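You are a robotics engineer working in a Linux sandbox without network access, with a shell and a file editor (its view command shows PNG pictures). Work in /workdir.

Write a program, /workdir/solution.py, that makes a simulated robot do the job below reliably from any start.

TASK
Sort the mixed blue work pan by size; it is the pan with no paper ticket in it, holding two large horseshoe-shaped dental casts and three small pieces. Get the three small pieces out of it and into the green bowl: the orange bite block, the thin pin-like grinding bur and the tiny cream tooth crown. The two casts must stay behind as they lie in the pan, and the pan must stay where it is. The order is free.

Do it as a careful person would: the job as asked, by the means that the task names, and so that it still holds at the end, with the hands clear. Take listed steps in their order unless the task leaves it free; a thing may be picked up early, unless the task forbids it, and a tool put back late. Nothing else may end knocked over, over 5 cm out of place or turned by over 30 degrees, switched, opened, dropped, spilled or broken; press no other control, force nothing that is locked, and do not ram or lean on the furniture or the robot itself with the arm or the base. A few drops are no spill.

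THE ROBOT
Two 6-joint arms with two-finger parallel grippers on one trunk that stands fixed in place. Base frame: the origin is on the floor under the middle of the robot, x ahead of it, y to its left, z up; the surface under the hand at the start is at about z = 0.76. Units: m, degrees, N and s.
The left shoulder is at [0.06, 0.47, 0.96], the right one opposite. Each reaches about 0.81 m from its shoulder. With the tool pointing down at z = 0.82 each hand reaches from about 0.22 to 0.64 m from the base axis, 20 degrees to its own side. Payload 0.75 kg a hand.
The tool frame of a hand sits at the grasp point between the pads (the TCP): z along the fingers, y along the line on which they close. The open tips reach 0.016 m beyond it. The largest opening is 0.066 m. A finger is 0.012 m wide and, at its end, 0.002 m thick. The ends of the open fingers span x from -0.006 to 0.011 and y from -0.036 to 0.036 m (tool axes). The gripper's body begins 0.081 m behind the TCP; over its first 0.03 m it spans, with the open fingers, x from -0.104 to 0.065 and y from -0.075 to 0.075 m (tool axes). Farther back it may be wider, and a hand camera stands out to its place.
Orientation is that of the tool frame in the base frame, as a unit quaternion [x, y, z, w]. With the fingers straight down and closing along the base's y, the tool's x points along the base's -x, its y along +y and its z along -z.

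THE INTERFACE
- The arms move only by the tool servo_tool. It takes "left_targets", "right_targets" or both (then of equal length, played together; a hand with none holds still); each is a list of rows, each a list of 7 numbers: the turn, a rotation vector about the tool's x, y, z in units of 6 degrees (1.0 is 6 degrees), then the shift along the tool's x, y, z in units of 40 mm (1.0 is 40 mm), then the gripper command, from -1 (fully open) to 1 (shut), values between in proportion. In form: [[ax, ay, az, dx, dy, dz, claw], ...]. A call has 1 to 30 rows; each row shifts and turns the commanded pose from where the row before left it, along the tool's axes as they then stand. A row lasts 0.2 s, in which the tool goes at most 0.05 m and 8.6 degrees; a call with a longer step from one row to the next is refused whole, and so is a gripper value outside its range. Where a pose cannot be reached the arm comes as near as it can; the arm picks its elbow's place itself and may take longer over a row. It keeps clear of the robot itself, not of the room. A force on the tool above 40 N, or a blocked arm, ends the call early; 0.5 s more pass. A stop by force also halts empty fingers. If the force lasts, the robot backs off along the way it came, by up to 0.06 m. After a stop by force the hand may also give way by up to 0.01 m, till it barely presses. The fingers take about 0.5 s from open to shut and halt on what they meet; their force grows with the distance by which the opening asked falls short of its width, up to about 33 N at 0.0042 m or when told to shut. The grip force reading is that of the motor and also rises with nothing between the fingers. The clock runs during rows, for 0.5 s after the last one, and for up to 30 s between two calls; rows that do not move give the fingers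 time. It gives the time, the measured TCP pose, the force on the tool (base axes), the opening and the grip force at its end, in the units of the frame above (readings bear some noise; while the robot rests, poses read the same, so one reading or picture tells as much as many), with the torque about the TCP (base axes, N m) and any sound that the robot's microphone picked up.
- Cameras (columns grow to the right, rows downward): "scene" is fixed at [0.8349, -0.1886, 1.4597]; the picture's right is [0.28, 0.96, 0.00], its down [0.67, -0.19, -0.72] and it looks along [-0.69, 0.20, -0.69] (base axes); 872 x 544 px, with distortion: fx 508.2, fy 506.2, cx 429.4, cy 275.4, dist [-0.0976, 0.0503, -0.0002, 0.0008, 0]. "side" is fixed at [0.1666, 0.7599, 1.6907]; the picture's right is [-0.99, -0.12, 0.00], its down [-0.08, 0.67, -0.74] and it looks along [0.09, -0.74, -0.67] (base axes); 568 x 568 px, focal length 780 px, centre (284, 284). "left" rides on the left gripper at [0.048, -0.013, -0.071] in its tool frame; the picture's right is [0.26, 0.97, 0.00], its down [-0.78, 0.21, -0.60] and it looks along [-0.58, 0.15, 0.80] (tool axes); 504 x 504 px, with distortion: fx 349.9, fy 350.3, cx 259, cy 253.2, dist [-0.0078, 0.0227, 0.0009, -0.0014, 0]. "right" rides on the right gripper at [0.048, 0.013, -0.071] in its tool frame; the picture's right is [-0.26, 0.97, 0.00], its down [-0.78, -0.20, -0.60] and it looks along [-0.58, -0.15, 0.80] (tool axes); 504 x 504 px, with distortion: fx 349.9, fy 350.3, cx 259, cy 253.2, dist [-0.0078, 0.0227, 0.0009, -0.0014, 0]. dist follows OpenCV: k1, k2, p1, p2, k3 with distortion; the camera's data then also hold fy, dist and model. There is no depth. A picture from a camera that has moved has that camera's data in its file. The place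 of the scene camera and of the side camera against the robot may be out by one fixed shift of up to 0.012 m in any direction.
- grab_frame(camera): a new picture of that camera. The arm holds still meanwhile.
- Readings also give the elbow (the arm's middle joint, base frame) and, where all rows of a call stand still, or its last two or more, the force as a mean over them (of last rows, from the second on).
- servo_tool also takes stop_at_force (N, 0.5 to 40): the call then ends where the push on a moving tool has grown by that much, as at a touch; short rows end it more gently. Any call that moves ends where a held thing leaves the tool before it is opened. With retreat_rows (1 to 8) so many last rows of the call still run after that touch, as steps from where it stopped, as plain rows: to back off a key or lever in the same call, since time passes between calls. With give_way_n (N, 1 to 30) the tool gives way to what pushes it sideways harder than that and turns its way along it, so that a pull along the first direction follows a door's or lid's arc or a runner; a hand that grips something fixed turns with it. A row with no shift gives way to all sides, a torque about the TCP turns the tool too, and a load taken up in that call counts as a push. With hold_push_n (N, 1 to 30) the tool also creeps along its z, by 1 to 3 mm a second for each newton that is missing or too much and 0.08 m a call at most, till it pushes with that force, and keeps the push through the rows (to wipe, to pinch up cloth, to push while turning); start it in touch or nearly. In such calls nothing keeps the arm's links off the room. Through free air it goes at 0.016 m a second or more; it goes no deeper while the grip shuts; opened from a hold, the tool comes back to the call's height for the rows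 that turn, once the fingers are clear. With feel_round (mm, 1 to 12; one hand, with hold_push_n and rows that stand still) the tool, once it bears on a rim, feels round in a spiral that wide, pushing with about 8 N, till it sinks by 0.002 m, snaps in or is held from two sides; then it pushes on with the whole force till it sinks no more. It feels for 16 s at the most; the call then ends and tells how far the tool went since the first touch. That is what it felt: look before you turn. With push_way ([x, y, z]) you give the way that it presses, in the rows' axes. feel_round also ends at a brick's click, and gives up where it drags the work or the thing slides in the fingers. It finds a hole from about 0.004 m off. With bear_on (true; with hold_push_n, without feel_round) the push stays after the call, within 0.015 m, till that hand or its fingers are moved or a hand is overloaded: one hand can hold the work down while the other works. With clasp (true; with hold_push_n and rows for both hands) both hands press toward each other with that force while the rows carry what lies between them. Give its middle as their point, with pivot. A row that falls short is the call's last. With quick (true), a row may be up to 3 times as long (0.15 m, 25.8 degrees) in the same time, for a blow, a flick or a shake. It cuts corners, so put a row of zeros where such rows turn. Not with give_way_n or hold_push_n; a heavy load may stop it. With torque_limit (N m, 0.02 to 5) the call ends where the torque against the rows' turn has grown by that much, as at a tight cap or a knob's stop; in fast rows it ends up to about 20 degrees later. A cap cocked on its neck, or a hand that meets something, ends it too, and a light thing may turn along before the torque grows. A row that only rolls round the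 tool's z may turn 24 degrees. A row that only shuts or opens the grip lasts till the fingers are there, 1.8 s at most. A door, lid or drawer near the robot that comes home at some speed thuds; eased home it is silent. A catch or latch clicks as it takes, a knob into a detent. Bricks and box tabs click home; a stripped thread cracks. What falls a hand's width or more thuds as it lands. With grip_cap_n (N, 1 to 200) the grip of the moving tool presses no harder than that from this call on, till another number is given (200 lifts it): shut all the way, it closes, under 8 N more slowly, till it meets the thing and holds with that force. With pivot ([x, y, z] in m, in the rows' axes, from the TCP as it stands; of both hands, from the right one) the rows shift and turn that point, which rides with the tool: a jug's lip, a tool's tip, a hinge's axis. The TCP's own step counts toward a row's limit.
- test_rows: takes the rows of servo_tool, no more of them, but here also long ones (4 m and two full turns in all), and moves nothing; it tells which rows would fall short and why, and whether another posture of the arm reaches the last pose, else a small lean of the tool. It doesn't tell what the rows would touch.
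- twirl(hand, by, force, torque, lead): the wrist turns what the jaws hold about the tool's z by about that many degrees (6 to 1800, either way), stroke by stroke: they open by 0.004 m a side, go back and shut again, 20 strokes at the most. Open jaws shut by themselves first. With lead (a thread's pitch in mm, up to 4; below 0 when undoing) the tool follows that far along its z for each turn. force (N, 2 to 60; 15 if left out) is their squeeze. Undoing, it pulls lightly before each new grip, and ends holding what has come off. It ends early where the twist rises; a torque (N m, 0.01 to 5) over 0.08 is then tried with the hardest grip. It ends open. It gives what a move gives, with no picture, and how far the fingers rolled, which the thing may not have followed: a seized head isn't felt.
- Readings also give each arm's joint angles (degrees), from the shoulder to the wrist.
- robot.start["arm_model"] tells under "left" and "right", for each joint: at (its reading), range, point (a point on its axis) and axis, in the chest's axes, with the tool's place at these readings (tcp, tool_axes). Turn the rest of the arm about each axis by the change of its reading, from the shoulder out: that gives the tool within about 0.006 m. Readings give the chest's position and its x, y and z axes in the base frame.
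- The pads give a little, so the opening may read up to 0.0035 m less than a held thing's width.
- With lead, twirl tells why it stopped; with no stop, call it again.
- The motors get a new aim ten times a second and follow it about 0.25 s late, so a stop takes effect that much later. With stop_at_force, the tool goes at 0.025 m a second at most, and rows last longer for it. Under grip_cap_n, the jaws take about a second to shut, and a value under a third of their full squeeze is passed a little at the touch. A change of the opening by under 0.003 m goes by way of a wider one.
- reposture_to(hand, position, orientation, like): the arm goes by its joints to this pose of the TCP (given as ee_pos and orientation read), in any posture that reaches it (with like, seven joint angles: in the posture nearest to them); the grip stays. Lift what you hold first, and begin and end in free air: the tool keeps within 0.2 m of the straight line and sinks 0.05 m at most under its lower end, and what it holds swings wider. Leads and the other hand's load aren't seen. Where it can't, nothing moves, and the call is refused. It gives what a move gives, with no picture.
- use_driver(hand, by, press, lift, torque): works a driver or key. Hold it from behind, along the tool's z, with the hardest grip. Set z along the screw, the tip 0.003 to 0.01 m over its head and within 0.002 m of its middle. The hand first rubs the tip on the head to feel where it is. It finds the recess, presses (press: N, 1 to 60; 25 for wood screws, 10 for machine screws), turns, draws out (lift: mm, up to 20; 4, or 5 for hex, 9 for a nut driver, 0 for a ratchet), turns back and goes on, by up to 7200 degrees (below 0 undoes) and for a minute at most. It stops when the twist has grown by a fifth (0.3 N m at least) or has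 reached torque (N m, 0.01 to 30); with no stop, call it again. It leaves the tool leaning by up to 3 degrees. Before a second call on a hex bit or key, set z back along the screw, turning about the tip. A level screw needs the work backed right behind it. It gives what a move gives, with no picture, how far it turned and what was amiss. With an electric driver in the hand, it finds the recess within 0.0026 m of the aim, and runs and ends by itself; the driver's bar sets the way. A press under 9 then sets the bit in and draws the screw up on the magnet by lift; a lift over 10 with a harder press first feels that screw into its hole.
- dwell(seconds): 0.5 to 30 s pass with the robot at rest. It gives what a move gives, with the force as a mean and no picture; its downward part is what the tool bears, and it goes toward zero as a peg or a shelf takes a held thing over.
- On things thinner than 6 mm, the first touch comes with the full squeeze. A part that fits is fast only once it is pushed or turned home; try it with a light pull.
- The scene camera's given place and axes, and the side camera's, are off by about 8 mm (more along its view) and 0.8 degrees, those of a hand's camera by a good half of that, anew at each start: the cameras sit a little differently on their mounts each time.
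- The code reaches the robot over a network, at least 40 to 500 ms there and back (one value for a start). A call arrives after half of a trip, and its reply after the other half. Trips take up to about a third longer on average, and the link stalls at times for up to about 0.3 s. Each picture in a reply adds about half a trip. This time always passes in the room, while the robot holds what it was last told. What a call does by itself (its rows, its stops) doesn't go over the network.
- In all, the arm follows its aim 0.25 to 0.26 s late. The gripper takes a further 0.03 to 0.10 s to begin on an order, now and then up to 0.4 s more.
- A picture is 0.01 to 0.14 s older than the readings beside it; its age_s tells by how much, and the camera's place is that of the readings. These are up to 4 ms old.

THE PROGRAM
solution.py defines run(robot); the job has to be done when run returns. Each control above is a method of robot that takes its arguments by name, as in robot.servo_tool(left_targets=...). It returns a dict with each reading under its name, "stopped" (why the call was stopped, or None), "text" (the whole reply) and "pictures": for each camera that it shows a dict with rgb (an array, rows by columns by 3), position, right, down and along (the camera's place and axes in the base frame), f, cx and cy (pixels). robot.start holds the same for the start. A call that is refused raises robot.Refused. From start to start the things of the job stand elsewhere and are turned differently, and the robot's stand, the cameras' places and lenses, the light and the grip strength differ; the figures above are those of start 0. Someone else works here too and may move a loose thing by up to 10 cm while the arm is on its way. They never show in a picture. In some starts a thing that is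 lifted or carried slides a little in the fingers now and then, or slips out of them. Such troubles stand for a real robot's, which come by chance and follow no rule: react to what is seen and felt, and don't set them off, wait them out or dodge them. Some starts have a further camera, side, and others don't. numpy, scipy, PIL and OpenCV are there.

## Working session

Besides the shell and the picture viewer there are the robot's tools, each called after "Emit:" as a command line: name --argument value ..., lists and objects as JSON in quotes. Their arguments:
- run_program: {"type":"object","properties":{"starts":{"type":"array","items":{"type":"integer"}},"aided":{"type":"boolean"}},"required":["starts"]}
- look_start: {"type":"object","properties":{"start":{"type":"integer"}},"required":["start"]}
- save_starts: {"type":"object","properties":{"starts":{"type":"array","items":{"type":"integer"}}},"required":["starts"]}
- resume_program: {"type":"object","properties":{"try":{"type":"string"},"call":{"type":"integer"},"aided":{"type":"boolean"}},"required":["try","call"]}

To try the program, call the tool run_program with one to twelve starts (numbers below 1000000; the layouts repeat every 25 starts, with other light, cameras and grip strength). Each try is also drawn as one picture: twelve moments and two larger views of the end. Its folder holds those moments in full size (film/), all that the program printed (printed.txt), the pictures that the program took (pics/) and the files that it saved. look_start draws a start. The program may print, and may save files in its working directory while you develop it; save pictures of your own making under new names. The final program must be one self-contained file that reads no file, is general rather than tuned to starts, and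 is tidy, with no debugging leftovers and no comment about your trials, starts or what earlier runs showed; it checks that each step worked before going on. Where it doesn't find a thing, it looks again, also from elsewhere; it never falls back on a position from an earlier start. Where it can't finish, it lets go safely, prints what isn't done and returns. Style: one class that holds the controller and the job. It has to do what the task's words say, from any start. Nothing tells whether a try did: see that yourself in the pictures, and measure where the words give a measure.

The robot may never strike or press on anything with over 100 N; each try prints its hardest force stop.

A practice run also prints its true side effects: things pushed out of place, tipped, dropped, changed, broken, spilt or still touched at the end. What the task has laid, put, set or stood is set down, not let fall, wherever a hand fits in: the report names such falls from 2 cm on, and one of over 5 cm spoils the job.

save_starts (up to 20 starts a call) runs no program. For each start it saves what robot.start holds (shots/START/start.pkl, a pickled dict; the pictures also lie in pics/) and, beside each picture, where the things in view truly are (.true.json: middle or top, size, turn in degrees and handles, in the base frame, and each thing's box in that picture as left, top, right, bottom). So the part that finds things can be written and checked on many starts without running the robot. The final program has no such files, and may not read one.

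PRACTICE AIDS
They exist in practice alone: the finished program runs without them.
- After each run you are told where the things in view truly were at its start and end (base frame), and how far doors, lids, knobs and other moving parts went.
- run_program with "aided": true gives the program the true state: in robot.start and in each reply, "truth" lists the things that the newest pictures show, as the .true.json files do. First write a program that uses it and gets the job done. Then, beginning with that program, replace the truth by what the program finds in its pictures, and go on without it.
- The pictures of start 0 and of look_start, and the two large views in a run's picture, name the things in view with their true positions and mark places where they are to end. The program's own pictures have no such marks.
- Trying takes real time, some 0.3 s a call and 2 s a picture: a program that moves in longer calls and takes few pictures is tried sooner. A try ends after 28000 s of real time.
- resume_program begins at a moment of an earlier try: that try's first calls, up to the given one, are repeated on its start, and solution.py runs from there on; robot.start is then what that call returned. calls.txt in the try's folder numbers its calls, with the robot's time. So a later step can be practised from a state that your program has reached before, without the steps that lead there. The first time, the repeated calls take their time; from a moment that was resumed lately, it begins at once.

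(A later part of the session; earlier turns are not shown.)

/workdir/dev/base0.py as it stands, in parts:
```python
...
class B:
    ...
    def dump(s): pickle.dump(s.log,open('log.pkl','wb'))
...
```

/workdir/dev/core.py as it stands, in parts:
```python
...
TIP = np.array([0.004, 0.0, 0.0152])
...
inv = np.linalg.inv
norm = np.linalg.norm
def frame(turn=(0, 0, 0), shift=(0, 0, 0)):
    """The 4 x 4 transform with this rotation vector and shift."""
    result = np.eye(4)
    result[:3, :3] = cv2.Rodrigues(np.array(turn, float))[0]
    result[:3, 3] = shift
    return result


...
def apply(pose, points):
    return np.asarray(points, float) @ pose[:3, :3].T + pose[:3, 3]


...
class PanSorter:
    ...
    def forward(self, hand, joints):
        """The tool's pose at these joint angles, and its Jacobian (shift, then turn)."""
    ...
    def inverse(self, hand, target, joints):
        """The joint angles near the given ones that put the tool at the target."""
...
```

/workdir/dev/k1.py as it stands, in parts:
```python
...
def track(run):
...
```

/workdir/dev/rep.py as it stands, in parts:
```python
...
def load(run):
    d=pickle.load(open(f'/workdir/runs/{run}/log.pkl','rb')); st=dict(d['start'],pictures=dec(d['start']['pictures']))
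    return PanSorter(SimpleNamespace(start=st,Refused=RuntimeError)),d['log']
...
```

```bash
cd /workdir; cat src/p4_move.py; cat dev/k1.py
```

```text
    # ---- Moving ----

    def send(self, hand, rows, **options):
        """Play the rows; returns why they were stopped, if they were."""
        claw = float(np.clip(1 - 2 * self.arms[hand].opening / FULL_OPENING, -1, 1))
        rows = [[float(value) for value in row] + [claw] for row in rows]
        for first in range(0, len(rows), 30):
            self.reading = self.robot.servo_tool(**{hand + "_targets": rows[first:first + 30]}, **options)
            if self.reading["stopped"]:
                return self.reading["stopped"]
        return None

    def rows_through(self, hand, commands):
        """The rows that take the commanded pose through these sets of joint angles."""
        poses, rows = [self.forward(hand, joints)[0] for joints in commands], []
        for before, after in zip(poses, poses[1:]):
            change = inv(before) @ after
            turn, shift = turn_of(change), change[:3, 3]
            parts = 1 + int(max(norm(shift) / 0.045, np.degrees(norm(turn)) / 8))
            for i in range(parts):
                along = frame(turn * i / parts)[:3, :3].T @ shift
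                rows.append(np.r_[np.degrees(turn) / 6, along / 0.04] / parts)
        return rows + [np.zeros(6)]

    def move(self, hand, *targets, step=0.02):
        """Lead the tips in straight lines through these poses; returns why it stopped, if it did.

        Friction holds each joint still within a band round its command, so the command of a joint
        that turns back first jumps across that band, which is learnt from how the moves end."""
        arm, error = self.arms[hand], self.state[STATE[hand + " arm"]]
        joints = self.read_joints(hand)
        here = self.tips(hand)
        to_tool = inv(here) @ self.forward(hand, joints + error)[0]
        slack, way = arm.slack, np.zeros(6)
        commands, run = [joints + SAG + slack], np.zeros(6)
        for target in targets:
            turn, shift = turn_of(inv(here) @ target), target[:3, 3] - here[:3, 3]
            parts = 1 + int(max(norm(shift) / step, np.degrees(norm(turn)) / (300 * step)))
            for share in np.arange(1, parts + 1) / parts:
                pose = placed(here @ frame(turn * share), here[:3, 3] + share * shift)
                pose = self.leaned(hand, pose, MOST_STRETCH + 0.01)
                wanted = self.inverse(hand, pose @ to_tool, joints + error) - error
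                moving = abs(wanted - joints) > np.radians(0.04)
                turning = moving & (np.sign(wanted - joints) != way)
                way = np.where(moving, np.sign(wanted - joints), way)
                run = np.where(turning, 0, run) + abs(wanted - joints)
                slack = np.where(moving, way * arm.band, slack)
                if turning.any() and share * parts < 1.5:
                    commands.append(joints + SAG + slack)
                joints = wanted
                commands.append(joints + SAG + slack)
            here = pose

        stopped = self.send(hand, self.rows_through(hand, commands))
        if stopped:
            arm.slack = -SAG
            return stopped
        short = joints - self.read_joints(hand)
        lesson = short * (run > np.radians(0.15)) * (abs(short).max() < np.radians(3))
        arm.band = np.clip(arm.band + 0.15 * way * lesson, 0.7 * DEAD_BAND, DEAD_BAND + np.radians(0.3))
        arm.slack = slack + short - np.where(abs(lesson) > np.radians(0.8), 0.7, 0.35) * lesson
        return None

    def go(self, hand, *targets, step=0.02, within=0.004):
        """Move through the poses and correct until the tips are at the last one; True if they are.
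        It gives up where the piece slips out or something is in the way."""
        for attempt in range(5):
            before = self.tips(hand)[:3, 3]
            stopped = self.move(hand, *targets, step=step)
            tips = self.tips(hand)[:3, 3]
            error = norm(tips - targets[-1][:3, 3])
            if not self.still_holds(hand) or (attempt and error > 0.012 and norm(tips - before) < 0.005):
                return False
            if stopped:
                ends = [target[:3, 3] for target in targets]
                detours = [norm(tips - a) + norm(b - tips) - norm(b - a) for a, b in zip(ends, ends[1:])]
                if detours and min(detours) < 0.01:
                    targets = targets[1 + int(np.argmin(detours)):]
                step = min(step, 0.01)
            elif error < within:
                return True
            else:
                targets = targets[-1:]
        return error < 2 * within

    def creep(self, hand, sideways, down, slack):
        """A small, exact step in which the shoulder takes the tips down and the wrist takes them
        sideways. The commands first go to the given places within the joints' friction bands."""
        arm, joints = self.arms[hand], self.read_joints(hand)
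        tool, jacobian = self.forward(hand, joints + self.state[STATE[hand + " arm"]])
        effect = jacobian[:3] + np.cross(jacobian[3:].T, tool[:3, :3] @ TIP).T
        change = np.zeros(6)
        change[1] = -down / effect[2, 1]
        change[3:5] = np.linalg.solve(effect[:2, 3:5], sideways - effect[:2, 1] * change[1])
        commands = [joints + SAG + arm.slack, joints + change + SAG + slack]
        stopped = self.send(hand, self.rows_through(hand, commands))
        arm.slack = -SAG if stopped else slack + joints + change - self.read_joints(hand)
        return stopped

    def lower(self, hand, target, beyond=0.0):
        """Creep down to the target, or that much beyond it; True if the tips met something first."""
        arm = self.arms[hand]
        slack = np.r_[0, 0.85 * arm.band[1], 0, arm.slack[3:]]
        held_back, free_force = 0.0, None
        for count in range(30):
            tips = self.tips(hand)[:3, 3]
            sideways, height = target[:2, 3] - tips[:2], tips[2] - target[2, 3]
            step = min(max(0.6 * (height - 0.002), 0.0015), height + beyond)
            if count < 3 and norm(sideways) > 0.0015 + 0.2 * max(height, 0):
                step = 0.0
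            elif step < 0.0007:
                return False
            if self.creep(hand, 0.7 * sideways * (held_back < 0.0015), step, slack):
                return True
            slack = arm.slack.copy()
            sunk, force = tips[2] - self.tips(hand)[2, 3], self.reading[hand + "_ft_force"][2]
            held_back = max(0.0, held_back + step - sunk)
            if sunk > 0.0007 or free_force is None:
                held_back, free_force = min(held_back, 0.001), max(force, 3.0)
            elif held_back > 0.007 or (held_back > 0.002 and force > free_force + 3):
                return True
        return False

    def grip(self, hand, opening, force=200):
        """Set the fingers and wait for them."""
        self.arms[hand].opening = opening
        self.send(hand, [np.zeros(6)] * (5 if opening == 0 else 3), grip_cap_n=force)

    # ---- Choosing poses ----

    @staticmethod
    def gripper_points(hand, opening):
        """Points on the lower faces of the gripper, counted from the point between its tips, and on
        the line from there to its camera. The first twelve are the corners of the tips."""
        points = [(x * (0.005 + 0.025 * up) + 0.004 * (1 - up), side * (opening / 2 + 0.002 * out + 0.04 * up * out),
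                   TIP[2] - 0.096 * up)
                  for up in np.linspace(0, 1, 13) for x in (-1, 0, 1) for side in (-1, 1) for out in (0, 1)]
        camera = np.array([0.048, 0.013 if hand == "right" else -0.013, -0.071])
        points += list(np.linspace(TIP, camera, 8)[3:])
        points += product((0.042, 0.052, 0.062), camera[1] + np.array([-0.014, 0, 0.014]), (-0.062, -0.081))
        points += product(np.linspace(-0.03, 0.03, 5), np.linspace(-0.075, 0.075, 11), [-0.081])
        points += product(np.linspace(-0.104, -0.04, 6), np.linspace(-0.04, 0.04, 5), [-0.085])
        return np.array(points) - TIP

    def clearance(self, points, name):
        """The distance of each point from the pan's walls, the bowl's wall and the casts. The other
        pieces count too, but as they may be brushed, with some millimetres added."""
        def distance(beside, above):
            return np.hypot(beside.clip(0), above.clip(0)) + np.maximum(beside, above).clip(None, 0)

        x, y, z = np.moveaxis(apply(inv(self.frame_of("pan", self.state)), points), -1, 0)
        wall = np.maximum(abs(x) - PAN_IN, abs(y) - PAN_FLOOR_END)
        nearest = distance(np.maximum(-wall, wall - 0.007), z - pan_wall_height(y))
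        if self.cast_distance is not None:
            rows, columns = self.cast_distance.shape
            beside = self.cast_distance[((y + PLAN_SIZE["pan"][1]) / CELL).astype(int).clip(0, rows - 1),
                                        ((x + PLAN_SIZE["pan"][0]) / CELL).astype(int).clip(0, columns - 1)]
            nearest = np.minimum(nearest, distance(np.where(wall < 0, beside, 1), z - CAST_HEIGHT))
        for other in self.spots.keys() - {name}:
            above = z - PAN_FLOOR - self.spots[other].stance.size[2] - 0.005
            nearest = np.minimum(nearest, 0.005 + distance(self.beside_piece(other, x, y), above))
        x, y, z = np.moveaxis(apply(inv(self.frame_of("bowl", self.state)), points), -1, 0)
        radius = np.hypot(x, y)
        beside = np.maximum(np.interp(z, BOWL_HEIGHTS, BOWL_RADII) - radius, radius - BOWL_RIM)
        return np.minimum(nearest, distance(beside, z - BOWL_HEIGHT))

    def room(self, hand, name, poses, opening):
        """How far the gripper stays from everything else, at a pose of the tips or at several."""
        points = self.gripper_points(hand, opening) @ np.swapaxes(poses[..., :3, :3], -1, -2)
        return self.clearance(points + poses[..., None, :3, 3], name).min(-1)

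    @staticmethod
    def leaning_poses(yaws, yaw_costs, roll):
        """Poses at these yaws with all leans, and for each a cost that favours an upright tool."""
        turn, pitch, lean = np.array(list(product(range(len(yaws)), range(-35, 36, 5), range(-6, 7)))).T
        angles = np.c_[np.asarray(yaws)[turn], np.radians(pitch), np.radians(lean * roll / 2)]
        poses = np.tile(np.eye(4), (len(turn), 1, 1))
        poses[:, :3, :3] = Rotation.from_euler("ZYX", angles).as_matrix() @ DOWN[:3, :3]
        return poses, np.asarray(yaw_costs)[turn] + (pitch / 16) ** 2 + (lean / 2) ** 2

    def best_pose(self, hand, name, poses, costs, opening, ample, backs=(0,)):
        """Of the poses, the one that best keeps the arm bent and ample room round the gripper when
        drawn back by these distances, and its cost; the cost is infinite if none will do."""
        twist, stretch = abs(self.twist(hand, poses)), self.stretch(hand, poses)
        costs = costs + (twist / 1.8) ** 2 + ((stretch - EASY_STRETCH).clip(0) / 0.03) ** 2
        costs[(stretch > MOST_STRETCH) | (twist > MOST_TWIST)] = np.inf
        order, pose, cost = np.argsort(costs), poses[0], np.inf
        for few in np.array_split(order, len(order) // 500 + 1):
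            if costs[few[0]] >= min(cost, 20):
                break
            room = np.min([self.room(hand, name, backed(poses[few], back), opening) for back in backs], 0)
            totals = np.where(room < LEAST_ROOM, np.inf, costs[few] + ((ample - room).clip(0) / 0.0035) ** 2)
            if totals.min() < cost:
                pose, cost = poses[few[totals.argmin()]], totals.min()
        return pose, cost

    def straddling(self, name, hand, poses, opening, slide):
        """The poses, or one, moved to where the open fingers straddle the piece."""
        piece, poses = PIECES[name], poses.copy()
        height = piece.usual.size[2] / 2
        middle = apply(self.frame_of("pan", self.state), (*self.spots[name].place, PAN_FLOOR + height))
        lowest = (poses[..., 2, :3] @ self.gripper_points(hand, opening)[:12].T).min(-1)
        along = (np.maximum(piece.tips, 0.2 * piece.tips - lowest) - height) / poses[..., 2, 2]
        poses[..., :3, 3] = middle + poses[..., :3, 2] * along[..., None] + slide * unit(poses[..., :3, 0] * (1, 1, 0))
        return poses

    def plan_grasp(self, name, hand):
        """The cheapest way for this hand to take the piece; its cost is infinite if there is none.
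        Each try that has failed makes grasps like it dearer."""
        best, spot = SimpleNamespace(cost=np.inf), self.spots.get(name)
        for way, shift in product(PIECES[name].ways, (0, -1, 1, -2, 2)):
            if not spot or way.cost + shift ** 2 >= best.cost:
                continue
            if way.skew is None:
                yaws, costs = self.state[2] + np.radians(np.arange(0, 360, 15)), np.zeros(24)
            else:
                skews = np.tile(np.linspace(-3, 3, 9), 2)
                yaws = self.state[2] + spot.angle + np.radians(way.angle + way.skew * skews + np.repeat([0, 180], 9))
                costs = skews ** 2
            for yaw in self.arms[hand].missed[name]:
                costs += 3 * (abs(wrapped(yaws - yaw)) < 0.4)
            poses, costs = self.leaning_poses(yaws, costs + way.cost + shift ** 2, way.roll)
            poses = self.straddling(name, hand, poses, way.opening, shift * way.slide)
            pose, cost = self.best_pose(hand, name, poses, costs, way.opening, 0.013, (0, HOVER))
            if cost < best.cost:
                best = SimpleNamespace(cost=cost, pose=pose, opening=way.opening, slide=shift * way.slide,
                                       angle=self.state[2] + spot.angle)
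        return best

    def grasp_pose(self, name, hand, grasp):
        """The planned grasp, at the place where the piece was last seen."""
        return self.straddling(name, hand, grasp.pose, grasp.opening, grasp.slide)

    def still_suits(self, name, hand, grasp):
        """False if the piece has since been seen to lie so that the planned grasp will not do."""
        pose, turn = self.grasp_pose(name, hand, grasp), self.state[2] + self.spots[name].angle - grasp.angle
        return (norm(pose[:2, 3] - grasp.pose[:2, 3]) < 0.025 and abs(wrapped(2 * turn)) < np.radians(24)
                and self.room(hand, name, pose, grasp.opening) > 0)

    def release_pose(self, name, hand):
        """The pose in which the held piece is just over the bowl's floor, or over what lies there;
        None if the hand cannot get there."""
        bowl, load, tips = self.frame_of("bowl", self.state), self.arms[hand].load, self.tips(hand)
        opening = self.reading[hand + "_grip_width"] + RELEASE_GAP
        support = BOWL_FLOOR + max([PIECES[other].usual.size[2] for other in self.delivered], default=0)
        turns = np.array([0, -0.4, 0.4, -0.8, 0.8, -1.6, 1.6])
        poses, costs = self.leaning_poses(self.yaw_of(tips) + turns, 2 * turns ** 2, 5)
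        poses, costs = poses[costs < 6], costs[costs < 6]
        shifts = np.array(list(product(*[(0, -0.005, 0.005, -0.01, 0.01)] * 2, (0, 0.004, 0.009, 0.015, 0.024))))
        costs = (costs[:, None] + ((shifts / (0.012, 0.012, 0.005)) ** 2).sum(1)).ravel()
        poses, shifts = np.repeat(poses, len(shifts), 0), np.tile(shifts, (len(poses), 1))

        turned = np.vstack([load, self.gripper_points(hand, opening)[:12]]) @ np.swapaxes(poses[:, :3, :3], 1, 2)
        shifts[:, :2] -= turned[:, :len(load), :2].mean(1)
        under = np.interp(norm(turned[..., :2] + shifts[:, None, :2], axis=2), BOWL_RADII, BOWL_HEIGHTS)
        shifts[:, 2] += (np.maximum(under, support) - turned[..., 2]).max(1) + 0.001
        poses[:, :3, 3] = apply(bowl, shifts)
        pose, cost = self.best_pose(hand, name, poses, costs, opening, 0.009)
        return pose if np.isfinite(cost) else None

    @staticmethod
    def yaw_of(pose):
        return np.arctan2(-pose[..., 1, 0], -pose[..., 0, 0])

    def twist(self, hand, pose):
        """How far the wrist is turned at a pose, or at several, from facing away from the shoulder."""
        outwards = pose[..., :2, 3] - self.arms[hand].shoulder[:2]
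        return wrapped(self.yaw_of(pose) - np.arctan2(outwards[..., 1], outwards[..., 0]))

    def turning_to(self, hand, target):
        """Poses that lead to the target, turning the way that does not wind up the wrist."""
        here = self.tips(hand)
        turn = self.twist(hand, target) - self.twist(hand, here)
        if abs(turn) < 2:
            return [target]
        halfway = frame((0, 0, self.yaw_of(here) + turn / 2)) @ DOWN
        return [self.aloft(hand, (here[:3, 3] + target[:3, 3]) / 2, halfway), target]

    def upright(self, pose):
        return frame((0, 0, self.yaw_of(pose))) @ DOWN

    def aloft(self, hand, position, like):
        """A pose in free air, turned like the given one but leaned as far as the reach asks, and
        with no part of the gripper under the position's height."""
        pose = self.leaned(hand, placed(like, position), (EASY_STRETCH + MOST_STRETCH) / 2)
        return raised(pose, -(self.gripper_points(hand, self.arms[hand].opening) @ pose[2, :3]).min())

    def reaches(self, hand, position, like):
        """True if the hand gets to this position in free air without too much lean or twist."""
        pose = self.aloft(hand, position, like)
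        return pose[2, 2] < -np.cos(MOST_LEAN) and abs(self.twist(hand, pose)) < MOST_TWIST

    def over_bowl(self, height):
        return apply(self.frame_of("bowl", self.state), (0, 0, height))

    def gate(self, pose):
        """The point over the pan's middle part through which to go to or from a pose in it. The more
        the wrist leans towards the lamp, the farther from the lamp it lies."""
        pan = self.frame_of("pan", self.state)
        local = inv(pan) @ pose
        x, y = local[:2, 3]
        farthest = 0.03 - np.clip(-0.33 * local[:2, 2] @ TOWARDS_LAMP, 0, 0.07)
        return apply(pan, (np.clip(x, -0.015, 0.015), np.clip(y, -0.04, farthest), CARRY_HEIGHT))

    def facing_pan(self, hand):
        """Upright, with the hand's camera looking across the pan and away from the shoulder."""
        pan = self.frame_of("pan", self.state)
        behind = apply(inv(pan), self.arms[hand].shoulder)[0] < 0
        return pan @ frame((0, 0, 0 if behind else np.pi)) @ DOWN

import sys,glob,os; sys.path.insert(0,'dev')
from rep import *
np.set_printoptions(precision=2,suppress=True,linewidth=200,floatmode='fixed',sign=' ')
def track(run):
    j,log=load(run); cmd={h:j.read_pose(h) for h in HANDS}; prev={h:j.read_joints(h) for h in HANDS}; out=[]
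    for i,e in enumerate(log):
        if e['call']!='servo_tool': continue
        h='left' if 'left_targets' in e['kw'] else 'right'; j.reading=e['o']; j.state=e['state']
        for r in e['kw'][h+'_targets']: cmd[h]=cmd[h]@frame(np.radians(6*np.array(r[:3])),.04*np.array(r[3:6]))
        if e['o']['stopped']: cmd[h]=j.read_pose(h)
        q0=j.read_joints(h); q=j.inverse(h,j.read_pose(h),q0); qc=j.inverse(h,cmd[h],q)
        out.append(dict(i=i+1,h=h,q0=q0,lag=np.degrees(qc-q),mis=np.degrees(q-q0),dq=np.degrees(q0-prev[h]),stack=e['stack'],e=e,cmd=cmd[h].copy(),read=j.read_pose(h),st=j.stretch(h,j.tips(h)),stopped=e['o']['stopped'])); prev[h]=q0
    return out
if __name__=='__main__':
  for run in sys.argv[1:]:
    for o in track(run):
        if 'slack' in o['e']: print(o['i'],o['h'][0],'/'.join(o['stack'][-4:-1])[-22:].ljust(22),'st%.2f'%o['st'],'lag',o['lag'],'assumed',np.degrees(o['e']['slack']+SAG),'dq',o['dq'].round().astype(int),'mis%.2f'%abs(o['mis']).max())
```

```bash
cd /workdir; cat src/p5_job.py; cat dev/hook.py; cat dev/mk.sh
```

```text
    # ---- The job ----

    def rise(self, hand):
        """Bring the tips up out of the pan or the bowl, if they are down in one; True if they are out."""
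        tips = self.tips(hand)
        depth = TABLE + CARRY_HEIGHT - tips[2, 3]
        if depth < 0.012:
            return True
        x, y, z = apply(inv(self.frame_of("pan", self.state)), tips[:3, 3])
        if abs(x) > PAN_OUT or abs(y) > PAN_END:
            return self.go(hand, raised(tips, depth), step=0.015)
        gate = self.aloft(hand, self.gate(tips), tips)
        return self.go(hand, backed(tips, max(0, HOVER + 0.01 - z)), gate, step=0.015)

    def park(self, hand, inwards=0.0):
        """Draw the hand back towards the robot, then down and to its own side, turned inwards by
        this angle; True if it is there."""
        if not self.rise(hand):
            return False
        tips, side = self.tips(hand), self.arms[hand].shoulder[1]
        if hand == self.working_hand:
            back = self.aloft(hand, self.over_bowl(CARRY_HEIGHT + 0.01), self.upright(tips))
        else:
            back = frame(shift=(-0.04, 0, 0)) @ tips
        rest = frame((0, 0, -np.sign(side) * inwards), (0.21, 0.72 * side, TABLE + PARK_HEIGHT)) @ DOWN
        return (self.go(hand, back, placed(back, (*back[:2, 3], TABLE + PARK_HEIGHT)), step=0.03, within=0.015)
                and self.go(hand, *self.turning_to(hand, rest), step=0.035, within=0.015))

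    def find_bench(self):
        """Park the hands and find the pan and the bowl, if need be with the hands' cameras too."""
        views = []
        for inwards in (0, 0.9, 0.4):
            for hand in HANDS:
                if self.park(hand, inwards) and inwards:
                    views.append(self.grab(hand))
            if self.survey_bench(["pan", "bowl"], views):
                return True
        return False

    def bring(self, hand):
        """Park the other hand, and bring this one over the bowl, where it finds its bearings; True if
        it is there."""
        if self.working_hand and not self.park(self.working_hand):
            return False
        self.arms[hand].opening = FULL_OPENING
        self.working_hand = hand
        for _ in range(3):
            entry = self.aloft(hand, self.over_bowl(ENTRY_HEIGHT), self.facing_pan(hand))
            self.go(hand, *self.turning_to(hand, entry), step=0.03, within=0.008)
            self.look(hand)
            if norm(self.over_bowl(ENTRY_HEIGHT) - self.tips(hand)[:3, 3]) < 0.035:
                return True
        return False

    def fly_to(self, hand, position, like):
        """Rise, and go through free air to the position, turned like the given pose; True if it is there."""
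        return (self.rise(hand)
                and self.go(hand, *self.turning_to(hand, self.aloft(hand, position, like)), step=0.025, within=0.006))

    def search_pan(self, hand, name):
        """Look into the pan, from several sides if need be; True once the piece is seen. After failed
        tries the search begins from another side."""
        self.spots.pop(name, None)
        if not self.rise(hand):
            return False
        self.arms[hand].opening = FULL_OPENING
        first = len(self.arms[hand].missed[name]) // 2
        for turn, x, y in VIEWPOINTS[first:] + VIEWPOINTS[:first]:
            pan, facing = self.frame_of("pan", self.state), self.facing_pan(hand)
            position, like = apply(pan, (0, y, CARRY_HEIGHT)) - x * facing[:3, 0], frame((0, 0, turn)) @ facing
            if not (self.reaches(hand, position, like) and self.fly_to(hand, position, like)):
                continue
            view = self.look(hand)
            seen = [other for other in PIECES if other not in self.delivered and self.sight(view, other)]
            self.map_casts(view)
            if name in seen:
                return True
        self.disturbed.add(name)
        return False

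    def still_holds(self, hand):
        """False if the fingers are meant to hold a piece and do not read as if they did."""
        arm = self.arms[hand]
        if not arm.holds:
            return True
        size, gap = PIECES[arm.holds].usual.size, self.reading[hand + "_grip_width"]
        least = max(0.7 * min(size) - 0.002, 0.00055)
        return self.reading[hand + "_grip_force"] > 1.5 and least < gap < 1.5 * max(size)

    def line_up(self, name, hand, grasp):
        """Bring the open fingers down to just over the piece, by sight; False if it is not there
        or no longer lies so that this grasp will do."""
        if not self.fly_to(hand, self.gate(grasp.pose), grasp.pose):
            return False
        self.sight(self.look(hand), name)
        hover = backed(self.grasp_pose(name, hand, grasp), HOVER)
        if not (self.still_suits(name, hand, grasp) and self.go(hand, hover, step=0.015, within=0.005)):
            return False
        low = PIECES[name].usual.size[2] + 0.007
        for attempt in range(4):
            if not (self.sight(self.look(hand), name) and self.still_suits(name, hand, grasp)):
                return False
            target = self.grasp_pose(name, hand, grasp)
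            off = norm(target[:2, 3] - self.tips(hand)[:2, 3])
            if attempt and off < 0.005:
                return True
            if off > 0.005 and not self.go(hand, raised(target, low + 0.014), step=0.012):
                return False
            if self.lower(hand, raised(target, low)):
                return False
        return False

    def pick(self, name, hand, grasp):
        """Take the piece and lift it off the pan's floor; True if it is in the fingers."""
        piece, arm = PIECES[name], self.arms[hand]
        arm.opening = grasp.opening
        if not self.line_up(name, hand, grasp):
            return False

        target = self.grasp_pose(name, hand, grasp)
        touched = self.lower(hand, target, 0.008 if name == "bur" else 0.0)
        if self.tips(hand)[2, 3] > target[2, 3] + 0.0075 - piece.tips or (name == "bur" and not touched):
            return False
        self.grip(hand, 0, piece.force)
        self.disturbed.add(name)
        self.loosen("pan", (0.002, 0.002, 0.01))
        arm.holds, arm.taken_at = name, self.tips(hand)
        if not self.still_holds(hand):
            arm.holds = None
            self.grip(hand, grasp.opening)
            return False

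        spot = self.spots.pop(name)
        box = np.array(list(product((-0.5, 0.5), (-0.5, 0.5), (0, 1)))) * spot.stance.size
        lying = self.frame_of("pan", self.state) @ frame((0, 0, spot.angle), (*spot.place, PAN_FLOOR))
        arm.load = apply(inv(arm.taken_at) @ lying, box)
        return self.go(hand, backed(arm.taken_at, HOVER), step=0.012, within=0.008)

    def set_down(self, hand, target, leeway=np.inf):
        """Lower the held piece to the target and let go of it; False if it slips out before, or
        if it is held up by more than the leeway."""
        arm = self.arms[hand]
        if self.still_holds(hand) and self.go(hand, raised(target, 0.015), step=0.015, within=0.005):
            self.lower(hand, target)
        if not self.still_holds(hand) or self.tips(hand)[2, 3] > target[2, 3] + leeway:
            return False
        force, arm.holds = PIECES[arm.holds].force, None
        self.grip(hand, self.reading[hand + "_grip_width"] + RELEASE_GAP, force)
        self.go(hand, raised(target, 0.025), step=0.008, within=0.008)
        return True

    def put(self, name, hand):
        """Carry the held piece over to the bowl and set it down there; True if it was let go there."""
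        like = self.tips(hand)
        way = (self.gate(like), self.over_bowl(CARRY_HEIGHT))
        if not self.go(hand, *(self.aloft(hand, position, like) for position in way), within=0.008):
            return False
        for _ in range(5):
            if not self.still_holds(hand):
                return False
            view = self.look(hand)
            fitting, expected = view.support["bowl"]
            in_sight = fitting >= max(8, 0.6 * expected)
            if not in_sight:
                self.survey_bench(["bowl"], [view])
            target = self.release_pose(name, hand)
            if target is None:
                return False
            above = raised(target, TABLE + CARRY_HEIGHT - target[2, 3])
            near = in_sight and norm(above[:3, 3] - self.tips(hand)[:3, 3]) < 0.02
            if self.go(hand, *self.turning_to(hand, above)) and near:
                self.loosen("bowl", (0.002, 0.002))
                if self.set_down(hand, target, 0.018):
                    return True
                self.rise(hand)
        return False

    def put_back(self, hand):
        """Empty the hand: whatever it still holds goes back to where it was taken."""
        arm = self.arms[hand]
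        if arm.holds and self.still_holds(hand):
            self.fly_to(hand, self.gate(arm.taken_at), arm.taken_at)
            self.go(hand, backed(arm.taken_at, HOVER), step=0.015)
            self.set_down(hand, raised(arm.taken_at, 0.002))
        arm.holds = None

    def in_bowl(self, name, hand):
        """Look down into the bowl; True if the piece is seen there. Once the block lies in it, whose
        edges look like a small piece, nothing counts as seen."""
        like = self.upright(self.tips(hand))
        if norm(self.tips(hand)[:2, 3] - self.over_bowl(0)[:2]) > 0.025:
            if not self.fly_to(hand, self.over_bowl(CARRY_HEIGHT), like):
                return False
            self.look(hand)
        self.arms[hand].opening = BOWL_OPENING
        self.go(hand, self.aloft(hand, self.over_bowl(PEEK_HEIGHT), like), step=0.015, within=0.008)
        found = self.candidates(self.look(hand), name, "bowl")
        return "bite block" not in self.delivered and any(spot.margin > 0 for spot in found)

    def serves(self, hand):
        """True if the hand gets to both the pan and the bowl."""
        bowl = placed(self.facing_pan(hand), self.over_bowl(CARRY_HEIGHT))
        return all(self.reaches(hand, position, bowl) for position in (bowl[:3, 3], self.gate(bowl)))

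    def transfer(self, name):
        """One try at getting the piece from the pan into the bowl; True if it is there. The other
        hand takes over if it is clearly better placed, or if this one does not see the piece."""
        self.survey_bench(["pan"])
        hand, other = sorted(HANDS, key=lambda hand: hand != self.working_hand)
        if not self.search_pan(hand, name) and self.in_bowl(name, hand):
            return True
        grasp = self.plan_grasp(name, hand)
        if self.serves(other) and not (self.serves(hand) and grasp.cost < self.plan_grasp(name, other).cost + 4):
            hand = other
            if not (self.bring(hand) and self.search_pan(hand, name)):
                return False
            grasp = self.plan_grasp(name, hand)
        if not np.isfinite(grasp.cost):
            return False
        if self.pick(name, hand, grasp) and self.put(name, hand):
            return self.in_bowl(name, hand) or not self.search_pan(hand, name)
        self.put_back(hand)
        self.arms[hand].missed[name].append(self.yaw_of(grasp.pose))
        return False

    def sort(self):
        """Move the pieces over, the smallest first; one that will not come is tried again after the others."""
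        if not self.find_bench():
            print("The work pan or the green bowl was not found.")
            return
        gate = placed(DOWN, self.gate(placed(DOWN, self.over_bowl(0))))
        if not self.bring(min(HANDS, key=lambda hand: self.stretch(hand, gate))):
            print("The hand did not get to the bowl.")
            return
        for _, name, _ in product(range(ROUNDS), PIECES, range(TRIES)):
            if name not in self.delivered and self.transfer(name):
                self.delivered.append(name)

    def clear_away(self):
        """Leave the working hand empty and away from the pan and the bowl."""
        hand = self.working_hand
        if hand:
            self.put_back(hand)
            if not any(self.park(hand) for _ in range(TRIES)):
                print(f"The {hand} hand did not get clear.")

    def run(self):
        for stage in (self.sort, self.clear_away):
            try:
                stage()
            except (self.robot.Refused, np.linalg.LinAlgError) as reason:
                print("Stopped early:", reason)
        missing = [name for name in PIECES if name not in self.delivered]
        print("Not put into the bowl: " + ", ".join(missing) if missing else "All three pieces are in the bowl.")


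def run(robot):
    PanSorter(robot).run()


# ======== development hooks (not in the final program) ========
import pickle, time, traceback
USE_TRUTH = False; NSHOW = 9
np.set_printoptions(precision=1, suppress=True, linewidth=200, floatmode='fixed', sign=' ')
class Spy:
    def __init__(s, r): s.r = r; s.start = r.start; s.Refused = r.Refused; s.log = []; s.truth = {}; s.job = None; s.note(r.start); s.lines = []
    def note(s, o):
        for t in o.get('truth') or []: s.truth[t['name']] = t
    def __getattr__(s, name):
        def call(**kw):
            o = getattr(s.r, name)(**kw); s.note(o); j = s.job
            e = {k: v for k, v in o.items() if k != 'pictures'}
            if o.get('pictures'): e['pictures'] = {c: dict(p, rgb=cv2.imencode('.png', p['rgb'])[1]) for c, p in o['pictures'].items()}
            s.log.append(dict(call=name, kw=kw, o=e, stack=[f.name for f in traceback.extract_stack() if hasattr(PanSorter, f.name)], state=j.state.copy(), cov=j.covariance.copy(), holds={h: a.holds for h, a in j.arms.items()}, delivered=list(j.delivered)))
            if o.get('stopped'): j.say('STOP', o['stopped'][:160])
            if 'sound' in o.get('text', '').lower(): j.say('SOUND', [l for l in o['text'].split('\n') if 'sound' in l.lower()])
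            return o
        return call
NAMES = {'bite block': 'bite block', 'bur': 'grinding bur', 'crown': 'porcelain crown'}
class Dev(PanSorter):
    def say(s, *a): s.robot.lines.append(f"{len(s.robot.log):3d} {s.reading['time_s']:5.1f} " + ' '.join(map(str, a)))
    def true_spot(s, name):
        T = s.robot.truth
        if NAMES[name] not in T or 'blue work pan' not in T: return None
        P = T['blue work pan']; Tp = frame((0, 0, np.radians(P['yaw'])), (*P['centre'][:2], TABLE)); t = T[NAMES[name]]
        return SimpleNamespace(place=apply(inv(Tp), t['centre'])[:2], angle=np.radians(t['yaw'] - P['yaw'] + (90 if name == 'bur' else 0)), whole=True, z=t['centre'][2])
    def move(s, hand, *targets, **kw):
        r = super().move(hand, *targets, **kw); a = s.arms[hand]; t = s.tips(hand)
        s.say('  mv', hand[0], s.robot.log[-1]['stack'][-4:-1][0] if 0 else '/'.join(n for n in s.robot.log[-1]['stack'] if n not in ('run', 'sort', 'transfer', 'move', 'send')), 'z%.1f' % ((t[2, 3] - TABLE) * 1e3), 'err', (t[:3, 3] - targets[-1][:3, 3]) * 1e3, 'rot%.1f' % np.degrees(norm(turn_of(inv(t) @ targets[-1]))), 'F', np.round(s.reading[hand + '_ft_force']).astype(int), 'w', s.reading[hand + '_grip_width'])
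        s.robot.log[-1].update(target=targets[-1], band=a.band.copy(), slack=a.slack.copy())
        return r
    def creep(s, hand, sideways, down, slack):
        t0 = s.tips(hand); r = super().creep(hand, sideways, down, slack); t = s.tips(hand)
        s.say('  cr', hand[0], 'z%.1f' % ((t[2, 3] - TABLE) * 1e3), 'ask', np.r_[sideways, -down] * 1e3, 'got', (t[:3, 3] - t0[:3, 3]) * 1e3, 'F', np.round(s.reading[hand + '_ft_force']).astype(int), 'w', s.reading[hand + '_grip_width'])
        return r
    def look(s, hand):
        v = super().look(hand); s.say('  look', {k: (int(a), b) for k, (a, b) in v.support.items()}); 
        [e for e in s.robot.log if e['kw'].get('camera') == hand][-1].update(after=s.state.copy(), reading={k: x for k, x in s.reading.items() if k != 'pictures'})
        return v
    def locate(s, thing, views):
        old = s.state[STATE[thing]].copy(); t0 = time.process_time(); r = super().locate(thing, views)
        if old.any(): s.say('  locate', thing, r, (s.state[STATE[thing]] - old) * 1e3, 'cpu %.1f' % (time.process_time() - t0))
        if old.any() and (s.state[STATE[thing]] != old).any(): s.say('MOVED False', thing, (s.state[STATE[thing]] - old) * 1e3)
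        return r
    def sight(s, view, name):
        r = super().sight(view, name); t = s.true_spot(name)
        s.say('  sight', name, r, r and s.spots[name].place * 1e3, r and 'm%.2f h%.0f' % (s.spots[name].margin + s.spots[name].stance.sure, s.spots[name].stance.size[2] * 1e3), 'err', r and t and (s.spots[name].place - t.place) * 1e3)
        if USE_TRUTH and t and (not r or norm(s.spots[name].place - t.place) > .006) and abs(t.place[0]) < PAN_IN:
            s.say('TRUTH USED', name); s.spots[name] = t; r = True
        return r
    def plan_grasp(s, name, hand):
        g = super().plan_grasp(name, hand)
        if g.cost < 1e9: s.say('  plan', name, hand, g.opening, g.slide, Rotation.from_matrix(g.pose[:3, :3] @ DOWN[:3, :3]).as_euler('ZYX', degrees=True).round(), 'cost %.1f room %.0f st %.3f' % (g.cost, s.room(hand, name, g.pose, g.opening) * 1e3, s.stretch(hand, g.pose)))
        return g
def traced(name):
    def f(s, *a, **k):
        r = getattr(PanSorter, name)(s, *a, **k); s.say(name.upper(), *[x for x in a if isinstance(x, (str, float)) or isinstance(x, list) and x and isinstance(x[0], str)], '->', r, '%s %s' % (s.reading[a[0] + '_grip_width'], s.reading[a[0] + '_grip_force']) if name == 'grip' else ''); return r
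    setattr(Dev, name, f)
def _go(s, hand, *a, **k):
    r = PanSorter.go(s, hand, *a, **k)
    if not r: s.say('GO False', hand)
    return r
Dev.go = _go
for _n in ('survey_bench', 'put_back', 'find_bench', 'pick', 'put', 'in_bowl', 'line_up', 'search_pan', 'lower', 'grip', 'bring'): traced(_n)
def run(robot):
    spy = Spy(robot); job = Dev(spy); spy.job = job
    try: job.run()
    except Exception: print(traceback.format_exc()[-900:])
    finally:
        open('trace.txt', 'w').write('\n'.join(spy.lines) + '\n')
        start = dict(robot.start, pictures={c: dict(p, rgb=cv2.imencode('.png', p['rgb'])[1]) for c, p in robot.start['pictures'].items()})
        pickle.dump(dict(start=start, log=spy.log), open('log.pkl', 'wb'))
        print('t', job.reading['time_s'], 'calls', len(spy.log), [l[10:70] for l in spy.lines if 'False' in l and l[10] != ' ' and 'LOWER' not in l or 'STOP' in l or 'TRUTH' in l or 'SOUND' in l if 'PICK' not in l][:NSHOW])
#!/bin/bash
# mk.sh [hookfile]: builds dev/core.py (final form) and solution.py (with dev hooks if given)
cd /workdir; cat src/p?_*.py > dev/core.py
if [ -n "$1" ]; then cat dev/core.py "$@" > solution.py; fi
```

```bash
cd /workdir; export OMP_NUM_THREADS=1; ls runs | wc -l; ls runs/*/log.pkl | wc -l; ls runs | tail -30 | tr '\n' ' '; cat dev/rep.py; cat dev/short.py; cat dev/t_move.py | head -80
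```

```text
103
86
021_start102 021_start104 021_start105 021_start106 021_start107 021_start108 021_start109 021_start118 021_start119 021_start120 022_start61 022_start77 022_start84 022_start85 023_start1013 023_start1026 023_start1042 023_start1072 023_start203 023_start210 023_start211 023_start212 023_start214 023_start221 023_start5027 023_start5048 024_start203 025_start203 026_start203 027_start203 import pickle,sys,numpy as np,cv2,importlib
sys.path.insert(0,'/workdir/dev')
import core
from core import *
def dec(P): return {c:dict(p,rgb=cv2.imdecode(p['rgb'],1)) for c,p in P.items()}
def load(run):
    d=pickle.load(open(f'/workdir/runs/{run}/log.pkl','rb')); st=dict(d['start'],pictures=dec(d['start']['pictures']))
    return PanSorter(SimpleNamespace(start=st,Refused=RuntimeError)),d['log']
def joints_log(run):
    j,log=load(run); cmd={h:j.read_pose(h) for h in HANDS}; prev={h:j.read_joints(h) for h in HANDS}; pc=dict(prev); out=[]
    for i,e in enumerate(log):
        if e['call']!='servo_tool': continue
        h='left' if 'left_targets' in e['kw'] else 'right'; j.reading=e['o']; j.state=e['state']
        for r in e['kw'][h+'_targets']: cmd[h]=cmd[h]@frame(np.radians(6*np.array(r[:3])),.04*np.array(r[3:6]))
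        q0=j.read_joints(h); q=j.inverse(h,j.read_pose(h),q0); qc=j.inverse(h,cmd[h],q); J=j.forward(h,q)[1]
        tau=J.T@np.r_[e['o'][h+'_ft_force'],e['o'][h+'_wrist_torque']]
        out.append(dict(i=i+1,h=h,q=q,q0=q0,lag=qc-q,lag0=qc-q0,dq=q-prev[h],dc=qc-pc[h],tau=tau,J=J,stack=e['stack'],tips=j.tips(h),n=len(e['kw'][h+'_targets']),o=e['o'],e=e)); prev[h]=q; pc[h]=qc
    return out
NAMES = {'bite block': 'bite block', 'bur': 'grinding bur', 'crown': 'porcelain crown'}
def views(run):
    """yields (job, index, view, truth spots, entry) for each hand-camera look"""
    j,log=load(run); T={}
    for t in j.robot.start.get('truth') or []: T[t['name']]=t
    for i,e in enumerate(log):
        for t in e['o'].get('truth') or []: T[t['name']]=t
        if 'after' in e:
            h=e['kw']['camera']; j.reading=e['reading']; j.state=e['after']; j.covariance=e['cov']; j.delivered=e['delivered']; j.arms[h].holds=e['holds'][h]
            v=j.make_view(h,dec(e['o']['pictures'])[h]); S={}
            for thing,nm in (('pan','blue work pan'),('bowl','green mixing bowl')):
                if nm not in T: continue
                P=T[nm]; Tp=frame((0,0,np.radians(P['yaw']) if thing=='pan' else 0),(*P['centre'][:2],TABLE))
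                for n,m in NAMES.items():
                    if m in T:
                        p=apply(inv(Tp),T[m]['centre'])
                        if (thing=='pan' and abs(p[0])<PAN_IN and abs(p[1])<.165 and p[2]<.02) or (thing=='bowl' and norm(p[:2])<.05 and p[2]<.04):
                            S[thing,n]=SimpleNamespace(place=p[:2],z=p[2],angle=np.radians(T[m].get('yaw',0)-(P['yaw'] if thing=='pan' else 0)+(90 if n=='bur' else 0)))
            yield j,i+1,v,S,e
def crop(plan,place,r=.03,s=2):
    im=plan.rgb[...,::-1].copy(); im[~plan.shown]=im[~plan.shown]*.4+(0,0,60); c=(place-plan.places[0,0])/CELL; n=int(2*r/CELL)
    return cv2.resize(cv2.getRectSubPix(im.astype(np.uint8),(n,n),(float(c[0]),float(c[1]))),None,fx=s,fy=s)
import sys,re,glob,collections,numpy as np
c=collections.defaultdict(list); reps=collections.Counter()
for f in sorted(sum([glob.glob(f'runs/{p}*/trace.txt') for p in sys.argv[1:]],[])):
    L=[l for l in open(f)]; n=0
    for i,l in enumerate(L):
        m=re.search(r' mv (\w) (\S+) z(\S+) err \[(.*?)\]',l)
        if not m: continue
        n+=1; nx=re.search(r' mv (\w) (\S+) ',L[i+1]) if i+1<len(L) else None
        if nx and nx.group(1,2)==m.group(1,2): continue
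        e=np.linalg.norm([float(x) for x in re.findall(r'-?\d+\.\d',m.group(4))]); c[m.group(2)].append(e)
        if e>8 and 'park' not in m.group(2) or n>=5 and 'park' not in m.group(2): print(f[5:-10],n,l.strip()[:130])
        n=0
for k,v in c.items(): print(k,len(v),np.round(max(v),1))
# offline: shift the estimate before logged high looks, and see whether look() recovers
import sys; sys.path.insert(0,'dev')
from rep import *
np.set_printoptions(precision=0,suppress=True)
rng=np.random.default_rng(0)
for run in sys.argv[1:]:
    j,log=load(run); fixed={}
    for e in log[:8]:
        if e['kw'].get('camera') in FIXED_CAMERAS: fixed[e['kw']['camera']]=dec(e['o']['pictures'])
    out=[]
    for i,e in enumerate(log):
        if 'after' not in e or 'bring' in e['stack']: continue
        h=e['kw']['camera']; j.reading=e['reading']; j.state=e['after'].copy()
        if j.tips(h)[2,3]<TABLE+.095: continue
        where=[n for n in e['stack'] if n in('put','line_up','search_pan')][-1]; thing='bowl' if where=='put' else 'pan'
        for k in range(3):
            j.state=e['after'].copy(); j.covariance=e['cov'].copy(); j.arms[h].seen_at=j.read_joints(h); j.arms[h].holds='x'
            pics=dict(fixed,**{h:dec(e['o']['pictures'])}); n=[0]
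            def gf(camera): n[0]+=1; return dict(pictures=pics[camera])
            j.robot.grab_frame=gf
            a=rng.uniform(0,2*np.pi); d=rng.uniform(.015,.1)*np.array([np.cos(a),np.sin(a)])*(k>0); t0=j.tips(h)[:3,3]
            rel0=j.state[STATE[thing][:2]]-t0[:2]; j.state[STATE[thing][:2]]+=d
            v=j.look(h); ok=True
            if where=='put':
                f,x=v.support['bowl']; ok=f>=max(8,.6*x)
                if not ok: j.survey_bench(['bowl'],[v]); j.follow(v)
            t1=j.tips(h)[:3,3]; left=(j.state[STATE[thing][:2]]-t1[:2]-rel0)*1e3
            if norm(left)>4 or abs(t1[2]-t0[2])>.003 or (k==0 and n[0]>1): print(run,i+1,where,'shift',d*1e3,'left',left,'tips',(t1-t0)*1e3,{k:(int(a),b) for k,(a,b) in v.support.items()},'pics',n[0],ok)
            out.append(norm(left))
    print(run,len(out),'bad',sum(x>4 for x in out))
```

```bash
cd /workdir; cat src/p2_est.py | sed -n 1,140p
```

```text
    # ---- Where the pan, the bowl, the cameras and the hands truly are ----

    @staticmethod
    def given_pose(picture):
        axes = np.transpose([picture["right"], picture["down"], picture["along"]])
        return frame(Rotation.from_matrix(axes).as_rotvec(), picture["position"])

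    @staticmethod
    def frame_of(thing, state):
        place = state[STATE[thing]]
        return frame((0, 0, place[2] if thing == "pan" else 0), (place[0], place[1], TABLE))

    def make_view(self, camera, picture):
        """A picture with its colour maps and, for a hand's camera, the arm's readings."""
        rgb = cv2.GaussianBlur(picture["rgb"].astype(np.float32), (0, 0), 0.7)
        red, green, blue = cv2.split(rgb)
        blueness = np.maximum(0.96 * blue - (red + green) / 2 - 8, 0) * (blue > green)
        greenness = np.maximum(green - np.maximum(red, blue) - 2, 0)
        view = SimpleNamespace(
            camera=camera, picture=picture, rgb=rgb,
            blueness=np.minimum(blueness, 90) if camera in HANDS else blueness, greenness=greenness,
            blue=np.minimum(blueness / (45 + 0.08 * blue), 1),
            green=np.minimum(greenness / (green + 30) / 0.14, 1))
        if camera in HANDS:
            view.joints, view.tool = self.read_joints(camera), self.read_pose(camera)
            view.opening = self.reading[camera + "_grip_width"]
        return view

    def grab(self, camera):
        return self.make_view(camera, self.robot.grab_frame(camera=camera)["pictures"][camera])

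    def camera_pose(self, view, thing=None, state=None):
        """The view's camera in the frame of "pan", "bowl" or "tool", else in the base frame."""
        state = self.state if state is None else state
        error = state[STATE[view.camera]]
        if view.camera in HANDS:
            pose = frame(error[:3], TIP) @ frame(shift=error[3:] - TIP) @ self.arms[view.camera].mount
            if thing != "tool":
                pose = self.true_pose(view.camera, view.joints, view.tool, state) @ pose
        else:
            pose = self.given_pose(view.picture)
            pose = placed(frame(error[:3]) @ pose, pose[:3, 3] + error[3:])
        return inv(self.frame_of(thing, state)) @ pose if thing in STATE else pose

    def unhidden(self, view, margin=4):
        """A map of the picture: 1 where no finger is in the way."""
        mask = np.ones_like(view.blue)
        if view.camera in HANDS:
            camera = self.camera_pose(view, "tool")
            outline = np.vstack([(0.021, 0.06, -0.036), (0.021, 0.02, -0.036), FINGER[1:],
                                 (-0.03, 0.008, -0.066), (-0.03, 0.06, -0.066), (0.0, 0.07, -0.05)])
            for side in (-1, 1):
                local = apply(inv(camera), (outline + (0, view.opening / 2, 0)) * (1, side, 1))
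                pixels = local[:, :2] / np.maximum(local[:, 2:], 0.004) * view.picture["f"]
                pixels += view.picture["cx"], view.picture["cy"]
                cv2.fillPoly(mask, [pixels.round().astype(np.int32)], 0)
        return cv2.erode(mask, disc(margin))

    def edge_set(self, view, thing, state, points, along, outward, free, image, least, fine=None):
        """Those of the edge points that lie in the picture, with their pixels and normals.
        Across such an edge the image has a step of the least size; the fine image places it."""
        camera = self.camera_pose(view, thing, state)
        pixels = project(view.picture, camera, points)
        normals = outward_normals(view.picture, camera, points, along, outward)
        keep = (points - camera[:3, 3]) @ camera[:3, 2] > 0.025
        if len(points):
            keep &= sample(free, pixels[None], 0)[0] > 0.99
        return SimpleNamespace(thing=thing, points=points[keep], pixels=pixels[keep],
                               normals=normals[keep], image=image, least=least, fine=fine,
                               outline=fine is not None)

    def pan_edges(self, view, state, free):
        """The pan's outline against its surroundings, and the creases round its floor."""
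        eye = self.camera_pose(view, "pan", state)[:3, 3]
        free = free * (cv2.dilate(cv2.erode(view.green, disc(2)), disc(7)) < 0.5)
        spacing = 0.006 if view.camera in HANDS else 0.011
        top, low, floor = PAN_HEIGHT, PAN_LIP_HEIGHT, PAN_FLOOR
        outline = [((-PAN_RIM, PAN_END, top), (PAN_RIM, PAN_END, top)),
                   ((-PAN_RIM, PAN_LIP, low), (PAN_RIM, PAN_LIP, low))]
        creases = [((-PAN_IN, PAN_FLOOR_END, floor), (PAN_IN, PAN_FLOOR_END, floor))]
        for s in (-1, 1):
            outline += [((s * PAN_RIM, PAN_SLOPE, top), (s * PAN_RIM, PAN_END, top)),
                        ((s * PAN_OUT, PAN_SLOPE, top), (s * PAN_OUT, -PAN_END, low))]
            creases += [((s * PAN_IN, -PAN_FLOOR_END, floor), (s * PAN_IN, PAN_FLOOR_END, floor))]
            if view.camera not in HANDS:
                outline += [((s * PAN_OUT, -PAN_END, 0), (s * PAN_OUT, PAN_END, 0)),
                            ((-PAN_OUT, s * PAN_END, 0), (PAN_OUT, s * PAN_END, 0))]

        points, along = line_points(outline, spacing, 24)
        across = unit(np.cross(points - eye, along))
        ahead, behind = (np.isfinite(pan_hit(eye, points - eye + s * 0.005 * across, PAN_OUT + 0.0015))
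                         for s in (1, -1))
        seen = ahead != behind
        outward = np.where(ahead[:, None], -across, across)
        edges = [self.edge_set(view, "pan", state, points[seen], along[seen], outward[seen], free,
                               view.blue, 0.3, view.blueness)]
        points, along = line_points(creases, spacing)
        seen = pan_hit(eye, points * (0.95, 0.97, 1) - eye, PAN_RIM - 0.003) > 0.999
        return edges + [self.edge_set(view, "pan", state, points[seen], along[seen],
                                      np.cross(points - eye, along)[seen], free, view.rgb, 10)]

    def bowl_edges(self, view, state, free):
        """The part of the bowl's rim that stands out against its surroundings."""
        eye = self.camera_pose(view, "bowl", state)[:3, 3]
        angles = np.linspace(0, 2 * np.pi, 60, endpoint=False)
        radial = np.c_[np.cos(angles), np.sin(angles), 0 * angles]
        points = BOWL_RIM * radial + (0, 0, BOWL_HEIGHT)
        seen = ((eye - points) * (radial - (0, 0, 0.15))).sum(1) < 0
        return [self.edge_set(view, "bowl", state, points[seen], np.cross([0, 0, 1], radial[seen]),
                              radial[seen], free, view.green, 0.4, view.greenness)]

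    def linearise(self, view, edges, state, index):
        """How far each edge point lies outside its pixel, and how that changes with the state."""
        def offsets(x):
            return np.concatenate([
                ((project(view.picture, self.camera_pose(view, e.thing, x), e.points) - e.pixels)
                 * e.normals).sum(1) for e in edges])

        at = offsets(state)
        jacobian = np.zeros((len(at), len(state)))
        for i in index:
            jacobian[:, i] = (offsets(state + 1e-6 * np.eye(len(state))[i]) - at) / 1e-6
        return at, jacobian

    def rough_fit(self, view, edges, index):
        """The likely state that best lays the outlines on the picture, by a random search."""
        edges = [e for e in edges if e.outline and len(e.points)]
        state = self.state.copy()
        if not edges:
            return state
        root = np.linalg.cholesky(self.covariance[np.ix_(index, index)])
        effect = self.linearise(view, edges, state, index)[1][:, index] @ root
        spread = np.percentile(norm(effect, axis=1), 80)
        if spread < 2.5:
            return state
        reach = int(min(4 * spread, 90))
        mean, shape = np.zeros(len(index)), np.eye(len(index))
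        for share in (0.6, 0.5, 0.4, 0.3, 0.2, 0.15):
            width = int(np.clip(share * spread, 3, 16))
            table = np.vstack([step_table(e.image, e.pixels, e.normals, reach, width)
```

```bash
cd /workdir; export OMP_NUM_THREADS=1; cat > dev/k2.py <<'E'
import sys,glob,os,pickle; sys.path.insert(0,'dev')
from k1 import *
R=[]
for f in sorted(glob.glob('runs/*/log.pkl')):
    run=f.split('/')[1]
    if int(run[:3])<10: continue
    try: T=track(run)
    except Exception as x: print(run,'fail',x); continue
    j,log=load(run); pc={}
    for o in T:
        h=o['h']; e=o['e']; rows=np.array(e['kw'][h+'_targets'])
        # last way of each joint from the commanded path
        cmd=o['cmd'].copy(); q=j.inverse(h,o['read'],o['q0']); qc=q+np.radians(o['lag']); path=[qc]
        for r in rows[::-1][:12]:
            cmd=cmd@inv(frame(np.radians(6*r[:3]),.04*r[3:6])); path.append(j.inverse(h,cmd,path[-1]))
        path=np.degrees(np.array(path)); d=path[:-1]-path[1:]; way=np.zeros(6); runl=np.zeros(6)
        for k in range(6):
            for x in d[:,k]:
                if abs(x)<.02: continue
                if way[k]==0: way[k]=np.sign(x)
                if np.sign(x)!=way[k]: break
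                runl[k]+=abs(x)
        J=j.forward(h,q)[1]; arm=j.arms[h]; tp=o['read']@frame(shift=TIP); wrist=apply(tp,arm.wrist)
        R.append(dict(run=run,i=o['i'],h=h,lag=o['lag'],lag0=o['lag']+o['mis'],way=way,runl=runl,st=o['st'],stack=o['stack'],stopped=bool(o['stopped']),dq=o['dq'],q=np.degrees(q),reach=norm((wrist-arm.shoulder)[:2]),z=o['read'][2,3],n=len(rows),gap=(o['cmd'][:3,3]-o['read'][:3,3])*1e3))
pickle.dump(R,open('dev/lag.pkl','wb')); print(len(R))
E
time python3 dev/k2.py
```

```text
14685
real	4m0.007s
user	3m53.684s
sys	0m2.031s
```

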